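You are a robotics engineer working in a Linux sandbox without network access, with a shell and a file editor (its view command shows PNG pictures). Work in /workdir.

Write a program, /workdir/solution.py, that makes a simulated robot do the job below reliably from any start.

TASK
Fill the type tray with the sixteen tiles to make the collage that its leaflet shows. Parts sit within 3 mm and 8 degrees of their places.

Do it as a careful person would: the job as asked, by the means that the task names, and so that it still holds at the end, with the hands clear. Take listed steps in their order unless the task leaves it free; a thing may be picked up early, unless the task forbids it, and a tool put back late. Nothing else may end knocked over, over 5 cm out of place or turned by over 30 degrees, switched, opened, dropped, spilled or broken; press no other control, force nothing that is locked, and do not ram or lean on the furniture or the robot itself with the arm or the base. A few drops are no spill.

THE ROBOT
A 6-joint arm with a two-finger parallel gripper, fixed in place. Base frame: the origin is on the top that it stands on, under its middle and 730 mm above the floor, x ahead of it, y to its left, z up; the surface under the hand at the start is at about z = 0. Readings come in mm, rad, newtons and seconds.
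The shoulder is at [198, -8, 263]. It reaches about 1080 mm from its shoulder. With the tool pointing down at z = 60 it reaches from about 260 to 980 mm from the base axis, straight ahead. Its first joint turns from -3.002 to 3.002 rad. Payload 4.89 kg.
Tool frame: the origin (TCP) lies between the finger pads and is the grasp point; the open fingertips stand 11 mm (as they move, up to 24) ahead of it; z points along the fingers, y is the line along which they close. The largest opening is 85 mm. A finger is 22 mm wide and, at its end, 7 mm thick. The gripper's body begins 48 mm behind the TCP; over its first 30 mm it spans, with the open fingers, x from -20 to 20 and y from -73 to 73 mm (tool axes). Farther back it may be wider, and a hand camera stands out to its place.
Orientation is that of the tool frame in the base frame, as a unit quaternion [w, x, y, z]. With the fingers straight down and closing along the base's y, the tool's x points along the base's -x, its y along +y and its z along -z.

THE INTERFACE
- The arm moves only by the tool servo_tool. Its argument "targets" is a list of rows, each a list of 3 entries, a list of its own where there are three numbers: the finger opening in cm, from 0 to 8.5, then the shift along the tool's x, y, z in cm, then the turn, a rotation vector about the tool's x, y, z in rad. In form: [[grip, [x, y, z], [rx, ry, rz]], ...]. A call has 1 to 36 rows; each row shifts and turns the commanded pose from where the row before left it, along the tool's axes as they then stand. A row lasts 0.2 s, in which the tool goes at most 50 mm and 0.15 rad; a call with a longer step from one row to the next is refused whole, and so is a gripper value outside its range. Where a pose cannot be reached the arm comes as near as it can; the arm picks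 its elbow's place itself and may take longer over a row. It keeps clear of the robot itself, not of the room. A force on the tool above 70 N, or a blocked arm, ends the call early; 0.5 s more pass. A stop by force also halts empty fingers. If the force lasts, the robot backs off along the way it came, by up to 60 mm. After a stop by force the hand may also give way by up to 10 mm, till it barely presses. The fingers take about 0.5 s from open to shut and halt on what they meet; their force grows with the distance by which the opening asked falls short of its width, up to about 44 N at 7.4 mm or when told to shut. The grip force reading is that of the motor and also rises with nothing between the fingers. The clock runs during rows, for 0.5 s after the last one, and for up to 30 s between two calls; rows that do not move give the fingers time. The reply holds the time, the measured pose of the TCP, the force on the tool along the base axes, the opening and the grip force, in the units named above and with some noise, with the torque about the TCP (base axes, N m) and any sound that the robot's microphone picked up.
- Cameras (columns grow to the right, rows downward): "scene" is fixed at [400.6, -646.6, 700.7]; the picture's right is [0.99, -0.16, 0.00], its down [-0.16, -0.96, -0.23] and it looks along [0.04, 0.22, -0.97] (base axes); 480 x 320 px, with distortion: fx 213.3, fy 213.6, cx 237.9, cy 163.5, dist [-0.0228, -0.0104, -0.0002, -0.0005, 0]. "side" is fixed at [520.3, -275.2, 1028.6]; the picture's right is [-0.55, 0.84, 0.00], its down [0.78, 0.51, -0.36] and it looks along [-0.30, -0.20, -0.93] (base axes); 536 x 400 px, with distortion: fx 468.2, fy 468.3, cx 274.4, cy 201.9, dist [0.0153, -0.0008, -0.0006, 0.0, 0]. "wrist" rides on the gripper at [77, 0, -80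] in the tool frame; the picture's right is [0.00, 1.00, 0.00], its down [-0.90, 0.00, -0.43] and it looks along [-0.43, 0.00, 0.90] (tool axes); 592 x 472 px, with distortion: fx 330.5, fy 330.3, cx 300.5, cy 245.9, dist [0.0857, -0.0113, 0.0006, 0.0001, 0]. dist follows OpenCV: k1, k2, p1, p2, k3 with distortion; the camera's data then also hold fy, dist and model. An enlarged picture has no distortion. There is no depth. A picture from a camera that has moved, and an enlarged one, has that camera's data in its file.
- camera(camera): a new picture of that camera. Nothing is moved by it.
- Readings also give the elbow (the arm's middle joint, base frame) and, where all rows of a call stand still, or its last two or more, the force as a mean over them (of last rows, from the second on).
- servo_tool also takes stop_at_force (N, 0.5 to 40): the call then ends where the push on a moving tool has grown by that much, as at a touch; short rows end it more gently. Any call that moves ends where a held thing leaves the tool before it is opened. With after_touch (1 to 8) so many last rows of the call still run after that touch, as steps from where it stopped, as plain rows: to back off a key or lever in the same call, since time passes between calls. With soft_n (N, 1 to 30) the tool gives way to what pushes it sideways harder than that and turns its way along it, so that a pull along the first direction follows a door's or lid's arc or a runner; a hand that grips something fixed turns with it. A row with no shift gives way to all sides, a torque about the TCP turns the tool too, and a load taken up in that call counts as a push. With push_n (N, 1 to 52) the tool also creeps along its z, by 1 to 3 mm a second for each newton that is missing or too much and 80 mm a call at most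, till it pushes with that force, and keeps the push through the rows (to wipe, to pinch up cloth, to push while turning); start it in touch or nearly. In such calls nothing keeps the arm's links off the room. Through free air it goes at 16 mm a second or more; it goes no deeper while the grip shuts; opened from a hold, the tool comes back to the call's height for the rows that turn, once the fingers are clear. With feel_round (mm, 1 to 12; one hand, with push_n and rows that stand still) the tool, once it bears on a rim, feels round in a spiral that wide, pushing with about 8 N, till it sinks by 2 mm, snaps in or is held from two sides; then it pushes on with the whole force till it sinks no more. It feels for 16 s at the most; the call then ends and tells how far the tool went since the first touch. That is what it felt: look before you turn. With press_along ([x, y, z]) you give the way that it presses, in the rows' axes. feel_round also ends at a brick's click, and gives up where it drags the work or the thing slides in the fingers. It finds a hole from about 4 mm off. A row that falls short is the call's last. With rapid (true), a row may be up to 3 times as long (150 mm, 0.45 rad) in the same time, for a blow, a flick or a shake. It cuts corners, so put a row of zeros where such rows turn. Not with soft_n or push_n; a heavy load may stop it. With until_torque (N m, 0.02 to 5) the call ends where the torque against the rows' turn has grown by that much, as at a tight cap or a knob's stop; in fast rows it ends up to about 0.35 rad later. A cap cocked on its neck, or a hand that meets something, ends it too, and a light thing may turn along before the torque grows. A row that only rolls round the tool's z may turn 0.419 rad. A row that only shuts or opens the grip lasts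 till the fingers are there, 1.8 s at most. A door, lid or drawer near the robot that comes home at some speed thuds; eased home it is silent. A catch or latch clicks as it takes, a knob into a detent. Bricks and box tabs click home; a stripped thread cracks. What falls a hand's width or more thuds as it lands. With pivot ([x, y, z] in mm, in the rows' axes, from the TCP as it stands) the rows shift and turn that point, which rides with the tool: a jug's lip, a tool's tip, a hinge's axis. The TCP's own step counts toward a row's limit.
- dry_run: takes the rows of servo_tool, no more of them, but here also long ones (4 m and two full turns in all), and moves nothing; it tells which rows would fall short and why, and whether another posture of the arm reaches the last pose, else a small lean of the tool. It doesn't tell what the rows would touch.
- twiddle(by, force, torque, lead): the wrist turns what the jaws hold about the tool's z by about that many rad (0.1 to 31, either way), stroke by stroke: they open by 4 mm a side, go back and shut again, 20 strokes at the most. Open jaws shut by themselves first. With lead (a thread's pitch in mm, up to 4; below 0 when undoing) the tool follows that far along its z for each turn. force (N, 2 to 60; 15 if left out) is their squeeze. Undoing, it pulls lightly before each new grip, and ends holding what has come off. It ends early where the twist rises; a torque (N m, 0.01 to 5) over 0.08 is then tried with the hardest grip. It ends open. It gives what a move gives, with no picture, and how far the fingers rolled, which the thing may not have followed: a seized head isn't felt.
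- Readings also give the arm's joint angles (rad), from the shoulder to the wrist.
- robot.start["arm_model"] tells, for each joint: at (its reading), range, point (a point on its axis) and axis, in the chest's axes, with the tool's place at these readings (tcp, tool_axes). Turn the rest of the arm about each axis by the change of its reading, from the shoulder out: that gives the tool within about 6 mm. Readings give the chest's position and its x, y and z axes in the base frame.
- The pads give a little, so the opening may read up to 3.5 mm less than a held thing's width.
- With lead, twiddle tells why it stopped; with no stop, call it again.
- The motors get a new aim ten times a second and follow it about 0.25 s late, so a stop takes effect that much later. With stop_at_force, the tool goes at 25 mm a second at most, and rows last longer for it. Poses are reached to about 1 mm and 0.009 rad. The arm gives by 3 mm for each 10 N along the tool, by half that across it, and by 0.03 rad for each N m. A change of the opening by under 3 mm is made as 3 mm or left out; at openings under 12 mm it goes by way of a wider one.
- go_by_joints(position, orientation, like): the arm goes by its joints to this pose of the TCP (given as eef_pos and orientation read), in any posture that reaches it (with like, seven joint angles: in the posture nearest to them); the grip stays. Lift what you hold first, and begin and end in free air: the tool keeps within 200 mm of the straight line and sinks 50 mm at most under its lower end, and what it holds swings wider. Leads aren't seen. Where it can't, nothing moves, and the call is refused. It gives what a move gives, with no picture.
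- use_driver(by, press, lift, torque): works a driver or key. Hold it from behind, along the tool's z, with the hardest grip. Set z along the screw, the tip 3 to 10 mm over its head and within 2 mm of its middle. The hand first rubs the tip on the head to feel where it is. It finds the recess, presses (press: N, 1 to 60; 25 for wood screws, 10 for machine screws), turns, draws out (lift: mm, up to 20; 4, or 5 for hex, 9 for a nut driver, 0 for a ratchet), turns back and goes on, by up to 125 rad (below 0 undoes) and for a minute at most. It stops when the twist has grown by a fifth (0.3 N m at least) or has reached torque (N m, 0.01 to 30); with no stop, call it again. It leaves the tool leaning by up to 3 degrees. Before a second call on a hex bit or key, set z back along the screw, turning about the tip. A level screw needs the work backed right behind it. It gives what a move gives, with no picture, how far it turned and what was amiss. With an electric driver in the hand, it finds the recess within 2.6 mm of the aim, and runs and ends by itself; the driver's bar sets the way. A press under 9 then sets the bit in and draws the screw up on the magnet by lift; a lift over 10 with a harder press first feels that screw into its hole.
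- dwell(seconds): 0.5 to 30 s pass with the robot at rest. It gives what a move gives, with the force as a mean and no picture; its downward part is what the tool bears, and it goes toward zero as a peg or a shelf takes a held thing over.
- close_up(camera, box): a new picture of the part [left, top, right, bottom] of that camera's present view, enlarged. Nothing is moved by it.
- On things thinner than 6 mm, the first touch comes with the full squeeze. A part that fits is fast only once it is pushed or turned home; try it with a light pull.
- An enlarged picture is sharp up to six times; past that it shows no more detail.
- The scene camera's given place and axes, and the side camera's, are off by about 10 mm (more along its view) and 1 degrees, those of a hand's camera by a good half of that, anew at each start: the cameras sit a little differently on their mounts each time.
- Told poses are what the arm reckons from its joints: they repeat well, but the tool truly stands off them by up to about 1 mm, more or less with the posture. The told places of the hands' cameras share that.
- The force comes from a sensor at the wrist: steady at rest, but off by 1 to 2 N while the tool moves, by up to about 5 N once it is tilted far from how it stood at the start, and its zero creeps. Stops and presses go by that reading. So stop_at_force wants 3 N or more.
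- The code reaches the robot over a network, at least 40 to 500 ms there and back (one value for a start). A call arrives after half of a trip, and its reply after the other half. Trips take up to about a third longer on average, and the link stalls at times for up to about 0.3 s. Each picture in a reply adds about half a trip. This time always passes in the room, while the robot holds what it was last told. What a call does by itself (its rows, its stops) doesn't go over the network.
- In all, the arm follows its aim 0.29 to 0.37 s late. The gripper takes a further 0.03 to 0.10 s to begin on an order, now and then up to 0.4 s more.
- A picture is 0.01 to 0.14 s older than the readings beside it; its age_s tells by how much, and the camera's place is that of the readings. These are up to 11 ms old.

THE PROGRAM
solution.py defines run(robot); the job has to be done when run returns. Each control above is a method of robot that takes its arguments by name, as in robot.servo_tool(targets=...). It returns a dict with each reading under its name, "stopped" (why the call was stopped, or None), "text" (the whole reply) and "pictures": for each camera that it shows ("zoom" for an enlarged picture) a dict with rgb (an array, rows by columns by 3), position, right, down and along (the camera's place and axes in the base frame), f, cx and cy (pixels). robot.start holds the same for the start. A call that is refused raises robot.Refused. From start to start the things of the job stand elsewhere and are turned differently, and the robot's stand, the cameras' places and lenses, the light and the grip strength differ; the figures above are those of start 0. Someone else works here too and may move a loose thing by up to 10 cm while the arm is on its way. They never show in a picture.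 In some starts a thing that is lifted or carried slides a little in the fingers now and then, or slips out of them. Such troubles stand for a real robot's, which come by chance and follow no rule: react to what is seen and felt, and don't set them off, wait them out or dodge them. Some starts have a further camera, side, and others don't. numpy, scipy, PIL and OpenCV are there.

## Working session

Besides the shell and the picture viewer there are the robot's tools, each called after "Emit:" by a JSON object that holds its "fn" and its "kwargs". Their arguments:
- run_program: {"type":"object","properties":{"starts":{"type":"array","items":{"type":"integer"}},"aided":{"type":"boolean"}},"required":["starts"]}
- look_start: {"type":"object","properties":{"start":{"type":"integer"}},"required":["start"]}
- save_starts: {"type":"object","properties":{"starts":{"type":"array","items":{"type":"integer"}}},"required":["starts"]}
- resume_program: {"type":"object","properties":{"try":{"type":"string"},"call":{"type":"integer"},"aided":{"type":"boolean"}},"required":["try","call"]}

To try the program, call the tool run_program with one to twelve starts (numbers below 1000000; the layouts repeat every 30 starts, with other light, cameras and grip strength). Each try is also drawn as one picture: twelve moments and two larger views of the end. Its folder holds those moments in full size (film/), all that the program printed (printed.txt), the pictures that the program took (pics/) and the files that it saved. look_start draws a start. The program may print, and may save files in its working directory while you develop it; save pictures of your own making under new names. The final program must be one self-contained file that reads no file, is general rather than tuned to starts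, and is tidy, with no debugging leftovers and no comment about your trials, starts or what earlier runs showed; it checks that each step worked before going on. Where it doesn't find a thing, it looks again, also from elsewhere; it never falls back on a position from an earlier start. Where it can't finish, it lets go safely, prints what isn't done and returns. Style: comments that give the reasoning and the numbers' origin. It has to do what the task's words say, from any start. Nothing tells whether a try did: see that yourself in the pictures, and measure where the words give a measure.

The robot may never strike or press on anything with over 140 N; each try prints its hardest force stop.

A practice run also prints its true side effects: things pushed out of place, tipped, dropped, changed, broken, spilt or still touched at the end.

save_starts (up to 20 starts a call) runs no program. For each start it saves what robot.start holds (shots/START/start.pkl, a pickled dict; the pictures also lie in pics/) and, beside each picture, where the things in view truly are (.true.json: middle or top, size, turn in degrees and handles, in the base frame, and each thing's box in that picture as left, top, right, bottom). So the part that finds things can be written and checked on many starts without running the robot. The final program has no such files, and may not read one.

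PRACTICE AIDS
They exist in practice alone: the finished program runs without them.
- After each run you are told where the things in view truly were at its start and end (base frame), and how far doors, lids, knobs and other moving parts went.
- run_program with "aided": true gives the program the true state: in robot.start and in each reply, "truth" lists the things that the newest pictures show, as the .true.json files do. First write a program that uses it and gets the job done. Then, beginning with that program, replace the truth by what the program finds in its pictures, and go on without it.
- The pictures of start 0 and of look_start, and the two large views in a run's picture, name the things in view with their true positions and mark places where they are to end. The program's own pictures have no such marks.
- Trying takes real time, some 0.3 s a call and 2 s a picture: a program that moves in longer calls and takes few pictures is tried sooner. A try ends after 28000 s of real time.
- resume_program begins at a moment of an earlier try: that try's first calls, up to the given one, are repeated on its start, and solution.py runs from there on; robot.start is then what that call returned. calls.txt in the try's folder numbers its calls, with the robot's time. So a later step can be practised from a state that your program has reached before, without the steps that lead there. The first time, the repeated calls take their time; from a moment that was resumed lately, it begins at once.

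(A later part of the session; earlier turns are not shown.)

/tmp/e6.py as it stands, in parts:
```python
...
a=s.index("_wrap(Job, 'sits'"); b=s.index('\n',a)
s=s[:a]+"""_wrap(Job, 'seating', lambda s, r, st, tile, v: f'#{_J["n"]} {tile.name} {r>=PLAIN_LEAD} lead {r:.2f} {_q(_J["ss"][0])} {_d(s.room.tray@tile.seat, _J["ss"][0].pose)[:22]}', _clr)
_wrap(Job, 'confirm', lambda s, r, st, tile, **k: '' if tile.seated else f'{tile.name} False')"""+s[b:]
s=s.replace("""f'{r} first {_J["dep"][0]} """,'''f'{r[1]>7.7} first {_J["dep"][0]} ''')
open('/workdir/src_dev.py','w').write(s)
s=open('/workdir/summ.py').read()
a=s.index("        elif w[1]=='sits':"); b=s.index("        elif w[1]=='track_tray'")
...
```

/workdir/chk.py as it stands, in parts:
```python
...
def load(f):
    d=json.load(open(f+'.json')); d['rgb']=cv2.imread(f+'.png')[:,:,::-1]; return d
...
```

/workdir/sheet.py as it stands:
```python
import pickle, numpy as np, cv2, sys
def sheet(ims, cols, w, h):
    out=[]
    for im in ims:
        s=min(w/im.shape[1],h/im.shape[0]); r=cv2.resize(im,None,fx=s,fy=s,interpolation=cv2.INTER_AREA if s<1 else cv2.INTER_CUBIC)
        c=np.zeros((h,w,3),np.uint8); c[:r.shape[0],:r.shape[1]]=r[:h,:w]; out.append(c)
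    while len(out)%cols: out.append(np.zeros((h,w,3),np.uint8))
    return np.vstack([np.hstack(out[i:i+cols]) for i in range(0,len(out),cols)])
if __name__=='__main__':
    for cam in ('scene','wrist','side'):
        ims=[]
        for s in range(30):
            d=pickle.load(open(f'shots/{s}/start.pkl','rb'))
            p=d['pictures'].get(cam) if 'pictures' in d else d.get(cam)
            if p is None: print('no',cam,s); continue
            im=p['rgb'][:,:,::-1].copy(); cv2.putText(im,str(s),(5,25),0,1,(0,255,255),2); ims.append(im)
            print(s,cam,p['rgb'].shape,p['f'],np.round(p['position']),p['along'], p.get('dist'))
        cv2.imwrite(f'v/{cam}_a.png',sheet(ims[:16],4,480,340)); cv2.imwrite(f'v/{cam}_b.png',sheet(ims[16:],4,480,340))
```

View /workdir/runs/017_start25/film.png

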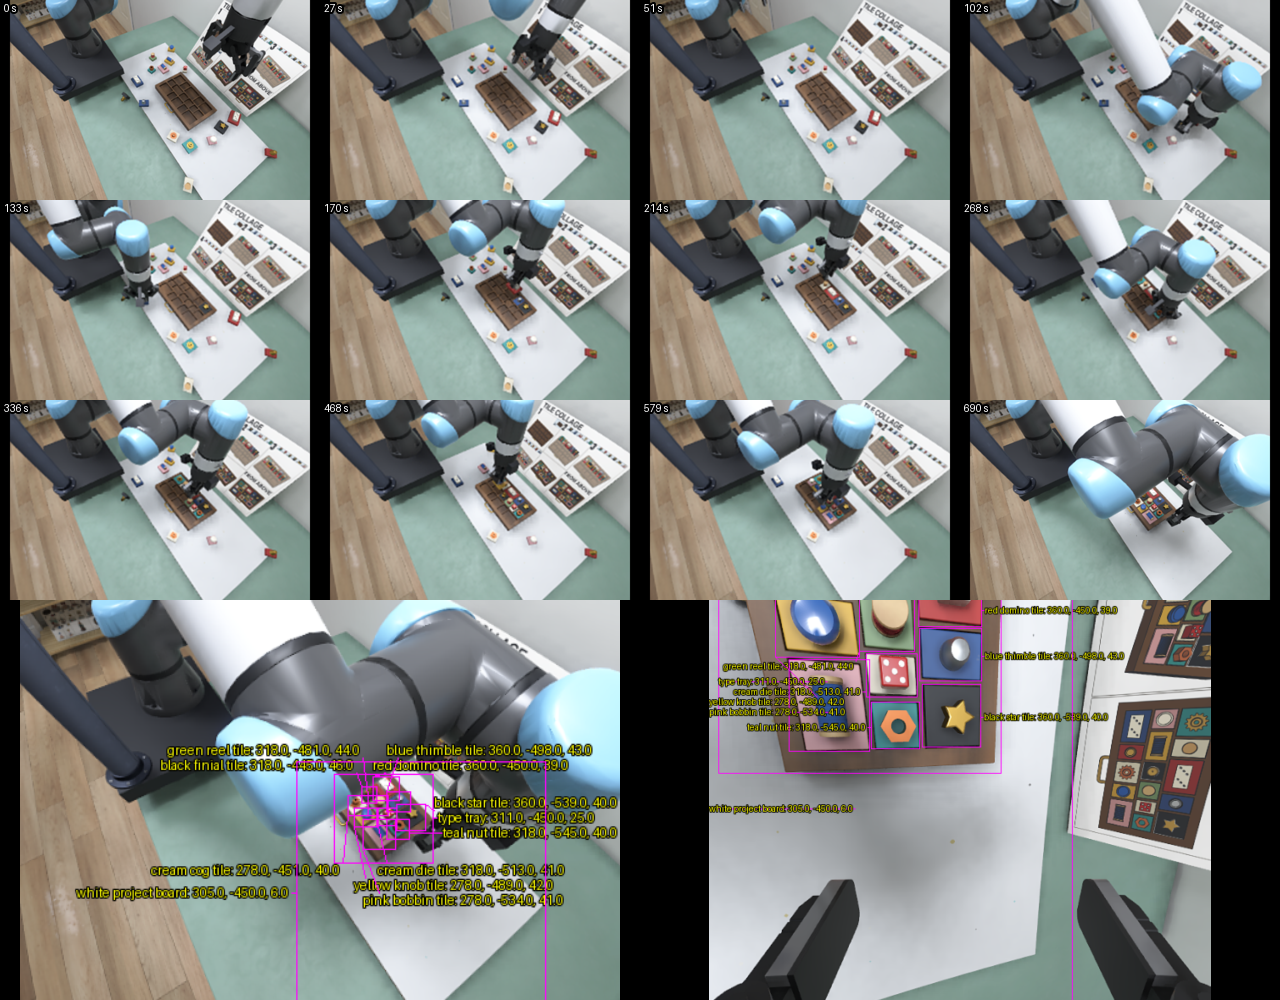

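```bash
cd /workdir; cat rv.py; ls runs/017_start25/rec | tail -5; ls runs/017_start25/pics | tail -4; python - <<'E'
import pickle,cv2,numpy as np,glob
ims=[]
for f in sorted(glob.glob('/workdir/runs/017_start25/rec/*.pkl'))[-4:]:
    d=pickle.load(open(f,'rb')); print(f,d['who'],d['pic']['rgb'].shape); ims.append(cv2.resize(d['pic']['rgb'],(740,590)))
cv2.imwrite('v/a.png',np.vstack([np.hstack(ims[:2]),np.hstack(ims[2:])])[...,::-1])
E
```

```text
import pickle,time,glob,json,sys,os
exec(''.join(open(f).read() for f in sorted(glob.glob('/workdir/src/*.py'))))
from sheet import sheet
np.set_printoptions(precision=2,suppress=True,linewidth=190)
def rundir(r):
    r=str(r).split('_'); return glob.glob(f'/workdir/runs/{int(r[0]):03d}_start'+(r[1] if len(r)>1 else '*'))[0]
def rec(r,n):
    d=pickle.load(open(f'{rundir(r)}/rec/{int(n):03d}.pkl','rb')); v=View(d['pic'],None,d['white'])
    for low,high in finger_boxes(d['opening']): v.cover(apply(backed(d['tool'],2),skin(low,high,15)),1.0)
    room=Room(); room.board,room.leaflet,room.tray=d['board'],d['leaflet'],d['tray']
    for t in room.tiles: t.pose,t.seated=d['tiles'][t.name]
    d['T']={t.name:t for t in room.tiles}; d['room']=room
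    return d,v
FINGER_SLACK=globals().get('FINGER_SLACK',2)
def draw(v,items=(),text='',mask=True):
    im=v.rgb[:,:,::-1].copy()
    if mask:
        c,_=cv2.findContours((v.open==0).astype(np.uint8),cv2.RETR_LIST,cv2.CHAIN_APPROX_NONE); cv2.drawContours(im,c,-1,(255,0,255),1)
    for edges,pose,col in items:
        if not edges.rows: continue
        for x,y in v.project(apply(pose,edges.arrays()[0])): cv2.circle(im,(int(round(x*4)),int(round(y*4))),4,col,-1,cv2.LINE_AA,2)
    cv2.putText(im,text,(5,20),0,.6,(0,255,255),2); return im
def dd(a,b): d=inv(a)@b; return f'{d[:3,3]} {turn_vector(d)/DEG}'
if __name__=='__main__':
    ims=[]
    for n in sys.argv[2:]:
        d,v=rec(sys.argv[1],n); items=[]
        if d['who']=='measure_load':
            nxt=rec(sys.argv[1],int(n)+1)[0]; t=d['T'][d['load']]; P=d['tool']@nxt['held']; items=[(tile_edges(t,v,P),P,(0,255,0))]
        elif d['who'] in('take','inspect','confirm') and os.path.exists(f'{rundir(sys.argv[1])}/rec/{int(n)+1:03d}.pkl'):
            t=d['T'][d['cur']]; P=rec(sys.argv[1],int(n)+1)[0]['T'][t.name].pose
            if P is not None: items=[(tile_edges(t,v,P),P,(0,255,0))]
        elif d['who']=='line_up':
            P=rec(sys.argv[1],int(n)+1)[0]['tray']; items=[(tray_edges(d['room'].tiles,v,P),P,(0,255,0))]
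        ims.append(draw(v,items,f"{n} {d['who']} {d['cur']}"))
    c=min(3,len(ims)); cv2.imwrite('/workdir/v/a.png',sheet(ims,c,592,476))
089.pkl
090.pkl
091.pkl
092.pkl
093.pkl
388_wrist.json
388_wrist.png
389_zoom.json
389_zoom.png
/workdir/runs/017_start25/rec/090.pkl review (476, 592, 3)
/workdir/runs/017_start25/rec/091.pkl review (476, 592, 3)
/workdir/runs/017_start25/rec/092.pkl confirm (472, 592, 3)
/workdir/runs/017_start25/rec/093.pkl confirm (476, 592, 3)
```

View /workdir/v/a.png

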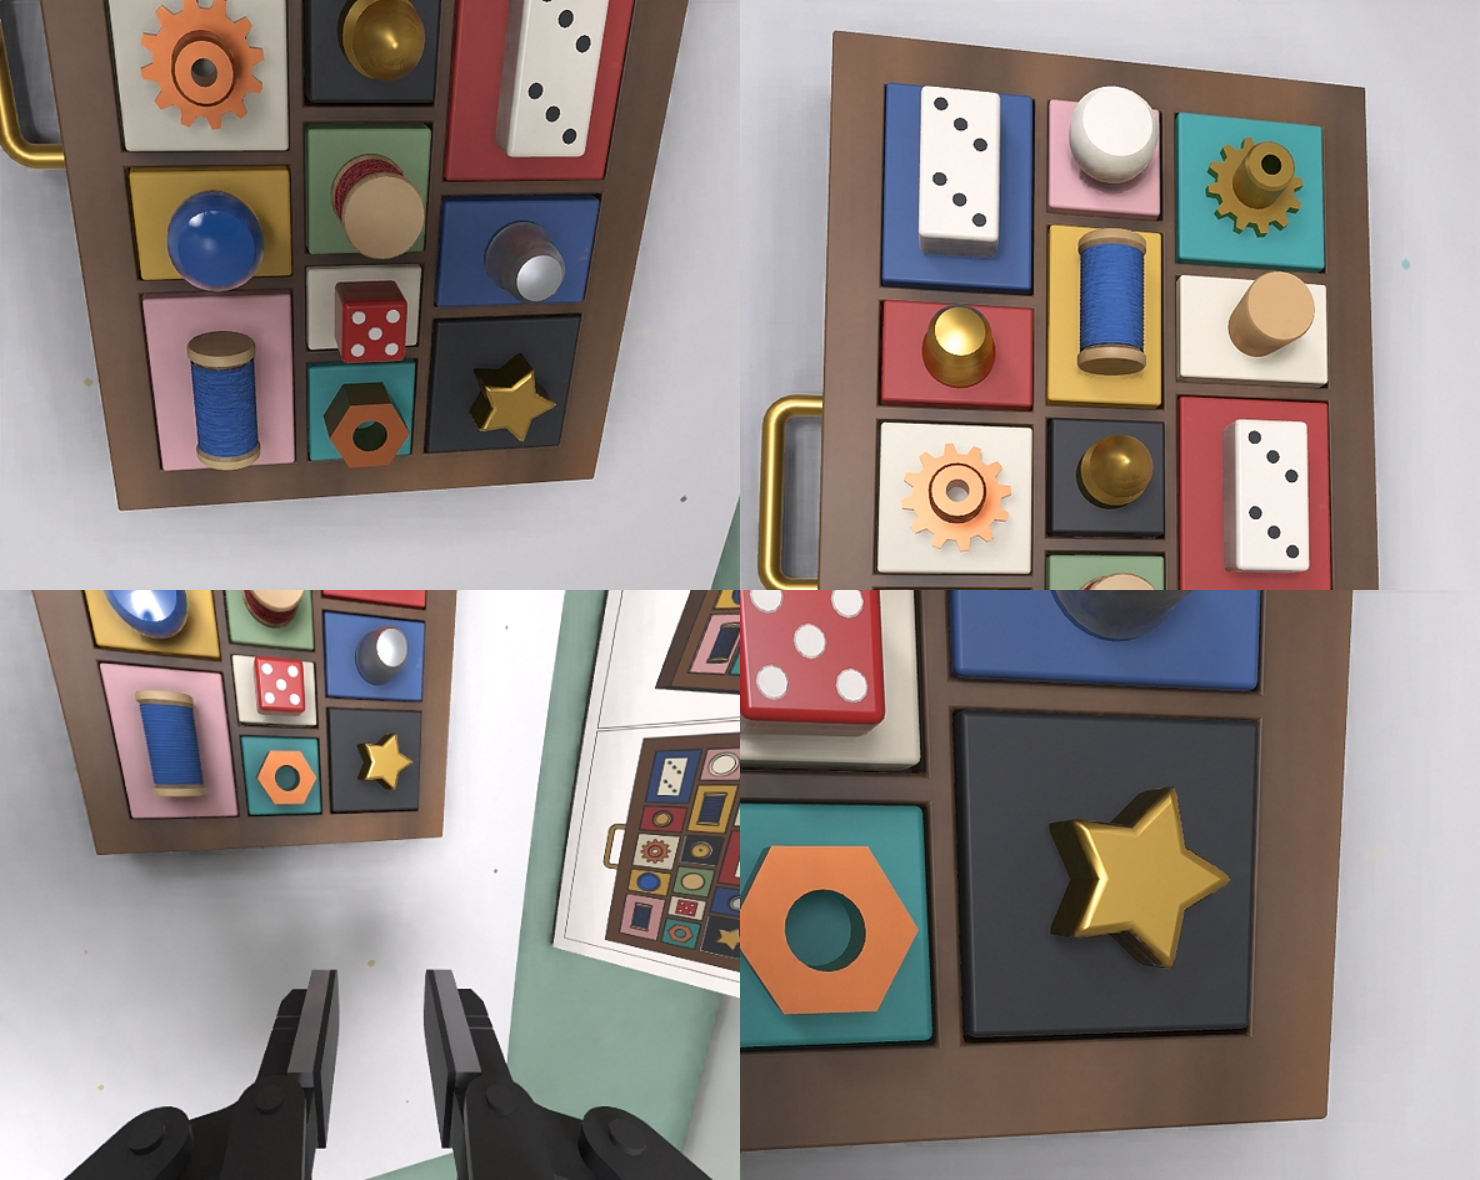

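```bash
cd /workdir; grep -n "find_room" runs/017_start15/log.txt | cut -c1-250; sed -n '/== green reel/,/== black finial/p' runs/017_start15/log.txt | cut -c1-190
```

```text
20:45 find_room board [307.3 -449.9 12.0 y-90.1 t0.0] leaflet [16.3 191.0 -12.0 y-0.0 t0.0] tray [266.2 -419.1 36.4 y-3.9 t0.0] white [ 0.04 -0.06  5.25] mount [ 8.38  0.09 13.04] [-4.79 -3.76 -9.25]
== green reel [449.1 -322.6 12.0 y72.1 t0.0]
312 approach green reel cost 0.0 w 20 tip 0 spare 20 lean 0
312 sight #48 green reel q 0.71 [448.5 -322.9 12.0 y72.2 t0.0]
321 take True w 19.9 open 20.0
325 track_tray #49 True [269.7 -419.4 36.2 y-3.9 t0.1] sup 0.65
325 measure_load #50 True q0.75(s0.81 b0.85 t0.76 x0.00) best 0.83 d [-0.56 -0.16  0.4 ] [ 0.03 -0.41  0.11]
332 lower_in False first -1.1 [-0.75 -0.04 10.68] [ 0.06  0.15 -0.05] F [-0.2  0.   0.5]
336 track_tray #51 True [269.7 -419.2 36.3 y-3.9 t0.1] sup 0.65
336 measure_load #52 True q0.81(s0.88 b0.85 t0.78 x0.00) best 0.84 d [ 0.31  0.14 -0.26] [0.45 0.59 0.16]
342 lower_in False first -0.2 [ 0.56 -0.23  9.92] [ 0.31 -0.32  0.25] F [-0.8 -0.2  0.5]
346 track_tray #53 True [270.1 -419.5 36.2 y-3.8 t0.1] sup 0.55
346 measure_load #54 True q0.80(s0.87 b0.85 t0.77 x0.00) best 0.86 d [ 0.37  0.05 -0.04] [ 0.22 -1.03  0.11]
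353 lower_in False first -0.5 [ 0.37 -0.52 10.26] [-0.24 -0.21 -0.16] F [-0.4  0.2  1. ]
358 track_tray #55 True [270.0 -419.1 36.3 y-3.9 t0.2] sup 0.65
358 measure_load #56 True q0.76(s0.83 b0.85 t0.78 x0.00) best 0.83 d [0.83 0.08 0.1 ] [ 0.21 -0.89  0.05]
364 lower_in False first -0.2 [-0.03  0.34 10.01] [ 0.33 -0.1   0.18] F [-0.9 -0.3  0.6]
368 track_tray #57 True [269.9 -419.1 36.3 y-3.8 t0.2] sup 0.60
368 measure_load #58 True q0.83(s0.90 b0.86 t0.79 x0.00) best 0.84 d [-0.47  0.01  0.05] [ 0.04 -0.45  0.14]
375 lower_in False first -0.5 [0.02 0.01 9.96] [ 0.2  -0.23  0.15] F [0.  0.2 0.6]
380 track_tray #59 True [270.1 -419.6 36.2 y-3.7 t0.3] sup 0.61
380 measure_load #60 True q0.81(s0.88 b0.85 t0.79 x0.00) best 0.85 d [ 0.46 -0.63  0.04] [-0.09 -1.4   0.08]
387 lower_in False first -0.4 [ 0.23 -0.35 10.3 ] [-0.08  0.01  0.01] F [-0.6 -0.2  1.2]
400 set_down green reel [298.8 -641.6 12.1 y-0.2 t0.1]
403 sight #61 green reel q 0.77 [299.4 -640.8 12.0 y0.0 t0.0]
403 verify green reel True
406 approach green reel cost 0.0 w 20 tip 0 spare 20 lean 0
406 sight #62 green reel q 0.72 [299.2 -640.9 12.0 y90.1 t0.0]
415 take True w 19.9 open 20.0
419 track_tray #63 True [270.0 -419.4 35.9 y-3.9 t0.3] sup 0.58
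419 measure_load #64 True q0.70(s0.77 b0.84 t0.76 x0.00) best 0.81 d [-0.34 -0.26 -0.08] [-0.3  -0.37 -0.03]
424 lower_in False first -1.9 [-0.47  0.17 11.91] [-0.17  0.03 -0.14] F [-0.4 -0.4  1.1]
428 track_tray #65 True [270.0 -419.6 36.2 y-3.8 t0.4] sup 0.57
428 measure_load #66 True q0.76(s0.83 b0.84 t0.76 x0.00) best 0.80 d [-0.02 -0.01  0.02] [-0.21  0.02 -0.02]
435 lower_in False first -1.4 [-0.55 -0.3  11.1 ] [-0.41 -0.04  0.25] F [-0.6  0.1  0.2]
439 track_tray #67 True [270.1 -419.5 36.3 y-3.8 t0.4] sup 0.61
439 measure_load #68 True q0.80(s0.86 b0.86 t0.76 x0.00) best 0.84 d [ 0.41  0.02 -0.38] [ 0.01 -0.5   0.18]
446 lower_in False first -1.2 [-0.23  0.06 11.02] [0.02 0.06 0.14] F [-0.8 -0.3  0.8]
450 track_tray #69 True [327.3 -423.3 36.4 y-3.9 t0.4] sup 0.60
450 measure_load #70 True q0.77(s0.83 b0.85 t0.77 x0.00) best 0.85 d [ 0.85  0.03 -0.19] [ 0.23 -0.45 -0.02]
454 track_tray #71 True [266.3 -419.1 36.4 y-3.9 t0.4] sup 0.68
454 measure_load #72 True q0.81(s0.86 b0.88 t0.76 x0.00) best 0.87 d [-0.19 -0.06  0.47] [-0.13 -0.21 -0.09]
458 track_tray #73 True [266.4 -419.1 36.2 y-3.9 t0.5] sup 0.55
458 measure_load #74 True q0.73(s0.80 b0.85 t0.76 x0.00) best 0.82 d [-0.04  0.02  0.13] [ 0.02 -0.12  0.14]
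465 lower_in True first 9.3 [-0.19  0.27  0.72] [ 0.05 -0.3   0.17] F [-0.1  0.2  3.1]
469 seating #75 green reel True lead 0.51 q0.70(s0.73 b0.90 t0.86 x0.00) [0.17 0.38 0.  ] [-0. 
469 fit_in green reel seated=True
== black finial [217.8 -112.3 12.0 y-3.6 t0.0]
```

```bash
cd /workdir; cat src/20_vision.py
```

```text
# ---------------------------------------------------------------------- pictures


def log_colour(rgb):
    logs = np.log(rgb.astype(np.float32) + 4)
    red, green, blue = logs[..., 0], logs[..., 1], logs[..., 2]
    return np.stack([red - green, blue - green, (red + green + blue) / 3], -1)


def sample(image, pixels):
    """An image's values at these pixels (an array of rows of pairs); 0 outside it."""
    pixels = np.clip(pixels, -99, 9999).astype(np.float32)
    return cv2.remap(image, pixels[..., 0], pixels[..., 1], cv2.INTER_LINEAR)


def paint(image, pixels, value):
    """Fill the convex hull of these pixels, which are kept to a sixteenth."""
    corners = np.round(np.clip(pixels, -4000, 4000) * 16).astype(np.int32)
    cv2.fillConvexPoly(image, cv2.convexHull(corners), value, shift=4)


class View:
    """A picture together with its camera's pose and lens."""

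    def __init__(self, picture, pose=None, white=None):
        self.rgb = picture["rgb"]
        self.shape = self.rgb.shape[:2]
        axes = np.array([picture["right"], picture["down"], picture["along"]]).T
        self.pose = pose_of(picture["position"], axes) if pose is None else pose
        self.focus = np.array([picture["f"], picture.get("fy", picture["f"])])
        self.centre = np.array([picture["cx"], picture["cy"]]) - 0.5  # told from the pixels' edge
        self.lens = np.array(picture.get("dist", np.zeros(5)), float)
        self.white = white
        self.open = np.ones(self.shape, np.uint8)  # where nothing known is in the way
        # The square root evens out the grain between dark and bright things.
        self.tones = cv2.GaussianBlur(np.sqrt(self.rgb.astype(np.float32) + 8), (0, 0), 0.7)
        self.colours = log_colour(cv2.resize(cv2.blur(self.rgb, (2, 2), anchor=(0, 0)), None,
                                             fx=0.5, fy=0.5, interpolation=cv2.INTER_NEAREST))
        self.known = {}

    @property
    def eye(self):
        return self.pose[:3, 3]

    def project(self, points):
        """The pixels of points in the base frame; far outside if they are not ahead."""
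        local = (points - self.eye) @ self.pose[:3, :3]
        depth = np.maximum(local[..., 2], 1)
        x, y = np.clip(local[..., 0] / depth, -2, 2), np.clip(local[..., 1] / depth, -2, 2)
        k1, k2, p1, p2, _ = self.lens
        r2 = np.minimum(x * x + y * y, 2.5)
        radial = 1 + r2 * (k1 + r2 * k2)
        bent = np.stack([x * radial + 2 * p1 * x * y + p2 * (r2 + 2 * x * x),
                         y * radial + 2 * p2 * x * y + p1 * (r2 + 2 * y * y)], -1)
        return bent * self.focus + self.centre

    def on_level(self, pixel, height):
        """The point at this height that a pixel of an enlarged picture shows."""
        ray = self.pose[:3, :3] @ np.append((pixel - self.centre) / self.focus, 1)
        return self.eye + ray * (height - self.eye[2]) / ray[2]

    def scale(self, point):
        """Pixels to the millimetre at a point."""
        return self.focus[0] / max((point - self.eye) @ self.pose[:3, 2], 1)

    def sees(self, points):
        return sample(self.open, self.project(points)[None])[0] > 0

    def cover(self, points, margin=0.0):
        """Mark a convex thing as being in the way, with a margin round it."""
        mask = np.zeros(self.shape, np.uint8)
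        paint(mask, self.project(points), 1)
        size = 2 * int(margin * self.scale(points.mean(axis=0))) + 1
        self.open[cv2.dilate(mask, np.ones((size, size), np.uint8)) > 0] = 0

    def middle_scale(self):
        """Pixels to the millimetre on the board, in the middle of the picture."""
        return self.scale(self.on_level(np.array(self.shape[::-1]) / 2, BOARD_TOP))

    def evened(self):
        """The colours less the board's, with the pools of light and the arm's shadow taken out.
        The light is told by the background's brightness within 45 mm, which no tile fills."""
        seen = self.colours - self.white.astype(np.float32)
        shrink = 2 / (9 * self.middle_scale())
        coarse = cv2.resize(seen, None, fx=shrink, fy=shrink, interpolation=cv2.INTER_AREA)
        grounds = np.array([COLOURS[name] for name in BACKGROUND])
        ground = norm(coarse[:, :, None, :2] - grounds[:, :2], axis=-1).argmin(axis=-1)
        light = percentile_filter(coarse[..., 2] - grounds[ground, 2], 60, size=11)
        seen[..., 2] -= cv2.resize(light, seen.shape[1::-1])
        return seen

    def likeness(self, colour):
        """How well each pixel matches a colour, from 0 to 1, at half the resolution.

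        Shade changes the brightness a lot and the hue hardly; sheen brightens a colour
        and pales it. Dark pixels are noisier; black and steel mirror what is beside them.
        """
        if colour not in self.known:
            hue, level = np.array(COLOURS[colour][:2], np.float32), COLOURS[colour][2]
            seen = self.evened
            strength, bright = float(norm(hue)), seen[..., 2] - level
            palest = {"ivory": 0.0, "cream": np.clip(1.1 - 2 * bright, 0.3, 0.8)}.get(
                colour, 0.45 if strength > 0.25 else 0.8)
            share = np.clip(seen[..., :2] @ hue / (strength ** 2 + 1e-6), palest, 1.2)
            spread = 0.02 + 0.08 * strength + 1.0 * np.exp(-self.colours[..., 2])
            spread += 0.04 * (colour == "black") * (bright < -0.2) + 0.08 * (colour == "steel")
            off = ((seen[..., :2] - share[..., None] * hue) ** 2).sum(-1) / spread ** 2
            off += (np.maximum(bright - 0.35, 0) / 0.16) ** 2 * (colour in ("black", "tray"))
            shade = {"board": 0.35, "black": 9}.get(colour, 0.7)
            off += (np.minimum(bright + shade, 0) / 0.22) ** 2
            self.known[colour] = np.exp(-off / 2).astype(np.float16)
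        return self.known[colour].astype(np.float32)

    def evidence(self, colour):
        """1 where only this colour matches, 0 where the background does too, else -1."""
        rivals = np.max([self.likeness(c) for c in BACKGROUND if c != colour], axis=0)
        votes = self.likeness(colour) * (2 - rivals) - 1
        return votes * self.open[::2, ::2][:votes.shape[0], :votes.shape[1]]

    def votes(self, colour, pixels):
        return sample(self.evidence(colour), (pixels - 0.5) / 2)

    def not_green(self, points):
        """-1 where the view shows the green table at these points, else 1; 0 if unseen.
        A camera's colour cast trades red against blue and leaves this measure alone."""
        pixels = self.project(points)
        green = -sample(self.colours, (pixels - 0.5) / 2)[..., :2].mean(axis=-1)
        return np.clip((0.075 - green) / 0.04, -1, 1) * sample(self.open, pixels)


# ------------------------------------------------------- fitting shapes to pictures


class Edges:
    """Points on a thing's edges, in its own frame.

    Each has the edge's direction, a direction that points out of the thing, the
    colour just inside (None along a crease) and a weight.
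    """

    def __init__(self):
        self.rows = []

    def add_line(self, start, end, outward, colour, weight=1.0, spacing=2.0, margin=0.0):
        length = norm(end - start)
        along = (end - start) / (length + 1e-9)
        count = max(1, round((length - 2 * margin) / spacing))
        for k in range(count):
            point = start + along * (margin + (length - 2 * margin) * (k + 0.5) / count)
            self.rows.append((point, along, outward, colour, weight * min(1, length / spacing)))

    def add_rectangle(self, centre, width, depth, colour, outward=1, weight=1.0):
        for out, along, reach, length in ((X, Y, width, depth), (-X, Y, width, depth),
                                          (Y, X, depth, width), (-Y, X, depth, width)):
            middle = centre + out * reach / 2
            self.add_line(middle - along * length / 2, middle + along * length / 2,
                          out * outward, colour, weight, spacing=4, margin=2)

    def keep(self, test):
        """Keep the points for which test(points, outward directions) holds."""
        if self.rows:
            points, _, outward, _, _ = self.arrays()
            self.rows = list(itertools.compress(self.rows, test(points, outward)))
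        return self

    def arrays(self):
        return [np.array(column) for column in zip(*self.rows)]


def find_edges(view, pose, edges, reach, by_colour):
    """Seek each edge point within `reach` across its edge, in one picture.

    by_colour finds where the inner colour ends, which is sure but rough; else the
    steepest change is taken, to a fraction of a pixel. Returns the points, the normals
    of the planes through the eye and the edges found, the weights, and which were found.
    """
    points, along, outward, colours, weights = edges.arrays()
    points, along, outward = apply(pose, points), along @ pose[:3, :3].T, outward @ pose[:3, :3].T
    across = unit(np.cross(along, points - view.eye))
    across *= np.sign((across * outward).sum(1, keepdims=True) + 1e-9)
    pixel = 1 / view.scale(points.mean(axis=0))
    reach = max(reach, 2 * pixel)
    step = max(pixel / 2, reach / 14)
    offsets = np.arange(-int(reach / step) - 3, int(reach / step) + 4) * step
    lines = points[:, None] + across[:, None] * offsets[:, None]
    pixels = view.project(lines)
    seen = (sample(view.open, pixels[:, [0, len(offsets) // 2, -1]]) > 0).all(axis=1)
    if by_colour:
        strength = np.zeros(pixels.shape[:2], np.float32)
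        for colour in set(colours) - {None}:
            votes = view.votes(colour, pixels[colours == colour])
            votes -= votes.mean(axis=1, keepdims=True)
            strength[colours == colour] = (votes.cumsum(axis=1) - votes / 2) / len(offsets)
        strength, least = strength[:, 1:-1], 0.06
    else:
        side = (view.project(points + along * max(pixel * 1.5, 0.3)) - view.project(points))[:, None]
        tones = sum(sample(view.tones, pixels + side * k) for k in (-1, -0.5, 0, 0.5, 1)) / 5
        strength, least = norm(tones[:, 2:] - tones[:, :-2], axis=2), 0.12
    offsets = offsets[1:-1]
    best = (strength * np.exp(-0.5 * (offsets / reach) ** 2))[:, 1:-1].argmax(axis=1) + 1
    before, peak, after = (strength[np.arange(len(best)), best + k] for k in (-1, 0, 1))
    found = seen & (peak > least) & (peak >= before) & (peak >= after)
    offset = offsets[best] + step * np.clip(
        (before - after) / (2 * (before - 2 * peak + after) - 1e-9), -1, 1)
    normals = unit(np.cross(along, points + across * offset[:, None] - view.eye))
    return points, normals, weights * seen, found


def align(view, pose, outline, stages, stiffness=None):
    """Move a pose until the thing's edges lie on those in the picture.

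    outline(view, pose) gives the Edges; stages lists (reach, by_colour); stiffness
    ties the six degrees of freedom, along the thing's axes, to the first pose.
    Returns the pose and the share of the visible edges that were found in place.
    """
    first, support = pose, 0.0
    stiffness = np.array([0.01] * 3 + [3] * 3 if stiffness is None else stiffness, float)
    for reach, by_colour in stages:
        edges = outline(view, pose)
        if len(edges.rows) < 12:
            return pose, 0.0
        points, normals, weights, found = find_edges(view, pose, edges, reach, by_colour)
        own = apply(inv(pose), points)
        pixel = 1 / view.scale(points.mean(axis=0))
        for tolerance in np.maximum(reach * np.array([0.6, 0.4, 0.25, 0.15]), 0.6 * pixel):
            misses = ((apply(pose, own) - view.eye) * normals).sum(axis=1)
            local = normals @ pose[:3, :3]
            slopes = np.hstack([local, np.cross(own, local)])
            trust = weights * found / (1 + (misses / tolerance) ** 2) ** 2
            drift = np.append((inv(first) @ pose)[:3, 3], turn_vector(inv(first) @ pose))
            pose = pose @ nudge(-np.linalg.solve(
                slopes.T * trust @ slopes + np.diag(stiffness),
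                slopes.T @ (trust * misses) + stiffness * drift))
        misses = ((apply(pose, own) - view.eye) * normals).sum(axis=1)
        in_place = found & (np.abs(misses) < max(0.35, 0.8 * pixel))
        support = (weights * in_place).sum() / max(weights.sum(), 15)
    return pose, support


# ------------------------------------------------------------------ seeing a tile

# The base's outline is the surest guide. The ornaments' shapes are known less well, and
# the sheen on a rounded crease shifts it by up to half a millimetre.
ORNAMENT_WEIGHT, CREASE_WEIGHT = 0.3, 0.2


def back_to_front(tile, eye):
    """The tile's parts in painting order for an eye given in the tile's frame. They
    are stacked along z, or lie side by side at one height."""
    middles = [(points.min(axis=0) + points.max(axis=0)) / 2 for points, _ in tile.parts]
    return sorted(range(len(middles)), reverse=True,
                  key=lambda k: (round(abs(middles[k][2] - eye[2])), norm(middles[k] - eye)))


def draw_tile(tile, view, pose, zoom, border=4):
    """A small picture of the tile, `zoom` times the view's scale, that holds each
    part's number (-1 off the tile); and the view's pixel at its top left corner."""
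    pixels = view.project(apply(pose, tile.points))
    corner = pixels.min(axis=0) - border / zoom
    width, height = ((pixels.max(axis=0) - corner) * zoom + border + 1).astype(int)
    labels = np.full((height, width), -1, np.int16)
    parts = np.split((pixels - corner) * zoom, np.cumsum([len(p) for p, _ in tile.parts]))
    for k in back_to_front(tile, apply(inv(pose), view.eye)):
        paint(labels, parts[k], k)
    return labels, corner


def tile_edges(tile, view, pose):
    """The outlines of a tile's parts and the creases of its base that the view sees."""
    eye = apply(inv(pose), view.eye)
    zoom = 4 / view.scale(tile.centre(pose))
    labels, corner = draw_tile(tile, view, pose, zoom)
    order = back_to_front(tile, eye)
    rank = np.append(np.argsort(order), -1)
    names = np.array([colour for _, colour in tile.parts] + [""])

    def label_at(points):
        spots = np.round((view.project(apply(pose, points)) - corner) * zoom).astype(int)
        return labels[tuple(np.clip(spots[:, ::-1], 0, np.array(labels.shape) - 1).T)]

    found = Edges()
    for k, (points, colour) in enumerate(tile.parts):
        edges = Edges()
        if k == 0:
            add_base_edges(edges, tile, eye)
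        else:
            hull = cv2.convexHull(view.project(apply(pose, points)).astype(np.float32),
                                  returnPoints=False)[:, 0]
            for a, b in zip(points[hull], points[np.roll(hull, -1)]):
                out = unit(np.cross(b - a, eye - a))
                out *= np.sign(out @ (a - points.mean(axis=0)))
                rounding = out * 0.45 * (abs(out[2]) > 0.4)  # at the ornaments' tops and feet
                edges.add_line(a - rounding, b - rounding, out, colour, ORNAMENT_WEIGHT)

        def visible(spots, outward):
            beyond = label_at(spots + outward * 0.8)
            return (label_at(spots - outward * 0.6) == k) & (
                (beyond == k) | (rank[beyond] < rank[k]) & (names[beyond] != colour))

        found.rows += edges.keep(visible).rows
    return found


def add_base_edges(edges, tile, eye):
    """The twelve edges of the base are rounded: an outline lies where the line of
    sight touches the rounding, a crease half way round it."""
    corners, colour = tile.parts[0]
    middle, half = corners.mean(axis=0), np.ptp(corners, axis=0) / 2 - EDGE_RADIUS
    for axis, sign_a, sign_b in itertools.product(range(3), (-1, 1), (-1, 1)):
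        along, a, b = np.roll(np.eye(3), -axis, axis=0) * [[1], [sign_a], [sign_b]]
        spot = middle + (a + b) * half
        sight = unit(eye - spot)
        facing = sorted([sight @ a, sight @ b])
        if facing[1] < 0 or 0 < facing[0] < 0.12:  # hidden, or too near an outline to tell
            continue
        out = unit(a + b) if facing[0] > 0 else unit(np.cross(along, sight))
        out = out * np.sign(out @ (a + b))
        spot = spot + out * EDGE_RADIUS
        kind = (None, CREASE_WEIGHT) if facing[0] > 0 else (colour, 1.0)
        edges.add_line(spot - along * half, spot + along * half, out, *kind, margin=0.7)


def colour_match(tile, view, pose):
    """How well the colours agree, from 0 to 1, on the base and on the ornament; and how
    much of the base's colour goes on 1.5 to 4 mm past the outline, as on a larger thing."""
    zoom = 2 / view.scale(tile.centre(pose))
    labels, corner = draw_tile(tile, view, pose, zoom, border=9)
    rows, columns = np.indices(labels.shape)
    pixels = np.dstack([columns, rows]) / zoom + corner
    seen = sample(view.open, pixels) > 0
    match = np.zeros(labels.shape)
    for k, (_, colour) in enumerate(tile.parts):
        match += (labels == k) * sample(view.likeness(colour), (pixels - 0.5) / 2)
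    # A part that is hardly seen counts as half a match.
    base, top = ((match[part & seen].sum() + 20) / ((part & seen).sum() + 40)
                 for part in (labels == 0, labels > 0))
    away = cv2.distanceTransform((labels < 0).astype(np.uint8), cv2.DIST_L2, 3)
    ring = seen & (away > 3) & (away < 8)
    return base, top, (view.votes(tile.colour, pixels)[ring] > 0.3).sum() / (ring.sum() + 40)


class Sighting:
    """A tile's pose as fitted to a picture, and how much it can be believed."""

    def __init__(self, tile, view, pose, stages, stiffness=None):
        self.pose, self.support = align(view, pose, lambda *at: tile_edges(tile, *at),
                                        stages, stiffness)
        self.shown = view.sees(apply(self.pose, tile.points)).mean()
        self.base, self.top, self.spill = colour_match(tile, view, self.pose)
        # To compare poses of one tile. Edges count less: a pocket's rim can pass for them.
        self.agreement = 0.4 * self.support + self.base + self.top
        self.quality = (self.support * np.sqrt(self.base) * min(1.0, self.top + 0.35)
                        * max(0.0, 1 - 1.5 * self.spill))


ROUGH = ((6, True), (4, True), (2.5, True), (1.5, False), (1, False))
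FINE = ((1.5, False), (0.8, False), (0.5, False))


def attitudes(tile):
    """The ways a tile can lie, 15 degrees apart: upright, aslant on an edge or
    another thing, on a side or tipped onto its ornament, and upside down."""
    spins = [turn(Z * a * DEG) for a in range(0, 360 // tile.fits, 15)]
    leans = [turn(np.append(polar(24 * DEG, a * DEG), 0)) for a in range(0, 360, 60)]
    upright = [lean @ spin for lean in [np.eye(3), *leans] for spin in spins]
    fallen = [turn(Z * heading * DEG) @ turn(X * angle * DEG) @ turn(Z * side * DEG)
              for heading in range(0, 360, 15) for angle in (65, 95, 118)
              for side in range(0, 360 // tile.fits, 90)]
    return upright + fallen + [spin @ turn(X * np.pi) for spin in spins]


def match_tile(tile, view, centre, spread, options):
    """Slide the tile's picture, in each of these attitudes, over the view's colour
    evidence within `spread` of a centre. Returns the poses found, best first."""
    zoom = 0.7 / view.scale(centre)  # 0.7 pixels to the mm resolve the narrowest rims
    half = int((1.25 * tile.radius + spread) * 0.7) + 6
    origin = view.project(centre) - half / zoom
    rows, columns = np.indices((2 * half, 2 * half))
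    pixels = np.dstack([columns, rows]) / zoom + origin
    names = np.array([colour for _, colour in tile.parts] + [""])
    blur = max(0.3, 0.2 / zoom)
    votes = {colour: sample(cv2.GaussianBlur(view.evidence(colour), (0, 0), blur), (pixels - 0.5) / 2)
             for colour in names[:-1]}
    found = []
    for axes in options:
        pose = pose_of(centre - axes @ tile.middle, axes)
        labels, corner = draw_tile(tile, view, pose, zoom)
        if max(labels.shape) >= 2 * half:
            continue
        scores = sum(cv2.matchTemplate(image, (names[labels] == colour).astype(np.float32),
                                       cv2.TM_CCORR) for colour, image in votes.items())
        _, score, _, spot = cv2.minMaxLoc(scores)
        pixel = view.project(centre) + origin + np.array(spot) / zoom - corner
        found.append((score, shifted(pose, view.on_level(pixel, centre[2]) - centre)))
    return [pose for _, pose in sorted(found, key=lambda pair: -pair[0])]


def turned_ways(tile, view, pose, stiffness=None):
    """A Sighting for each turn of a tile that leaves its base alike but not its ornament."""
    return [Sighting(tile, view, pose @ spun(Z * 2 * np.pi * k / tile.fits), FINE, stiffness)
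            for k in range(tile.fits // tile.symmetry)]


def seek_tile(tile, view, centre, spread, options, worth=lambda sighting: sighting.quality):
    """The Sighting of a tile near a centre that is worth most, in any of these attitudes."""
    unlike = []
    for pose in match_tile(tile, view, centre, spread, options):
        if len(unlike) < 5 and all(gap(tile.nearest(pose, other), other)[1] > 28 * DEG
                                   for other in unlike):
            unlike.append(pose)
    best = max((Sighting(tile, view, pose, ROUGH) for pose in unlike), key=worth)
    return max(turned_ways(tile, view, best.pose), key=lambda way: way.agreement)


def likely_spots(tile, view, count=2):
    """Where a view shows the most of a tile's base colour next to its ornament's."""
    size = view.middle_scale() / 2

    def amount(colours, window):
        votes = np.max([view.evidence(colour) for colour in colours], axis=0)
        votes = cv2.erode(np.clip(votes + 0.3, 0, 1) * (votes != 0), np.ones((2, 2), np.uint8))
        return cv2.GaussianBlur(votes, (0, 0), window * size)

    base = amount([tile.colour], 12)
    score = np.minimum(base, 0.3) * (amount({c for _, c in tile.parts[1:]}, 9) + 0.08) + base * 0.01
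    spots = []
    for _ in range(count):
        _, _, _, spot = cv2.minMaxLoc(score)
        if base[spot[::-1]] > 0.05:
            spots.append((score[spot[::-1]], view.on_level(np.array(spot) * 2.0, 26)))
        cv2.circle(score, spot, int(32 * size), 0, -1)
    return spots
```

```bash
cd /workdir; grep -E "track_tray|==" runs/017_start15/log.txt | cut -c1-100 | head -30; python rv.py 17_15 45 49 53 69 71 73
```

```text
== black star [287.7 -615.7 12.0 y-136.6 t0.0]
110 track_tray #19 True [266.2 -418.5 36.3 y-4.0 t0.1] sup 0.63
== blue thimble [116.5 -741.4 0.0 y5.8 t0.0]
140 track_tray #23 True [266.1 -419.0 36.5 y-3.8 t0.2] sup 0.69
== red domino [286.7 -760.2 12.0 y80.2 t0.0]
170 track_tray #27 True [266.3 -419.2 36.3 y-3.8 t0.2] sup 0.50
== cream cork [180.7 -715.2 12.0 y177.6 t0.0]
204 track_tray #31 True [266.2 -418.8 36.5 y-3.8 t0.2] sup 0.76
== teal cog [166.3 -824.3 10.9 y65.5 t22.6]
234 track_tray #35 True [265.4 -418.9 36.4 y-3.8 t0.2] sup 0.81
== teal nut [405.5 -226.8 12.0 y149.7 t0.0]
266 track_tray #39 True [266.5 -419.0 36.6 y-3.9 t0.1] sup 0.64
279 track_tray #42 True [266.6 -419.1 36.7 y-3.7 t0.1] sup 0.67
== cream die [293.5 -265.0 12.0 y94.5 t0.0]
297 track_tray #45 True [266.1 -418.8 36.2 y-4.0 t0.0] sup 0.68
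== green reel [449.1 -322.6 12.0 y72.1 t0.0]
325 track_tray #49 True [269.7 -419.4 36.2 y-3.9 t0.1] sup 0.65
336 track_tray #51 True [269.7 -419.2 36.3 y-3.9 t0.1] sup 0.65
346 track_tray #53 True [270.1 -419.5 36.2 y-3.8 t0.1] sup 0.55
358 track_tray #55 True [270.0 -419.1 36.3 y-3.9 t0.2] sup 0.65
368 track_tray #57 True [269.9 -419.1 36.3 y-3.8 t0.2] sup 0.60
380 track_tray #59 True [270.1 -419.6 36.2 y-3.7 t0.3] sup 0.61
419 track_tray #63 True [270.0 -419.4 35.9 y-3.9 t0.3] sup 0.58
428 track_tray #65 True [270.0 -419.6 36.2 y-3.8 t0.4] sup 0.57
439 track_tray #67 True [270.1 -419.5 36.3 y-3.8 t0.4] sup 0.61
450 track_tray #69 True [327.3 -423.3 36.4 y-3.9 t0.4] sup 0.60
454 track_tray #71 True [266.3 -419.1 36.4 y-3.9 t0.4] sup 0.68
458 track_tray #73 True [266.4 -419.1 36.2 y-3.9 t0.5] sup 0.55
== black finial [217.8 -112.3 12.0 y-3.6 t0.0]
499 track_tray #77 True [266.3 -419.2 36.4 y-3.8 t0.3] sup 0.75
```

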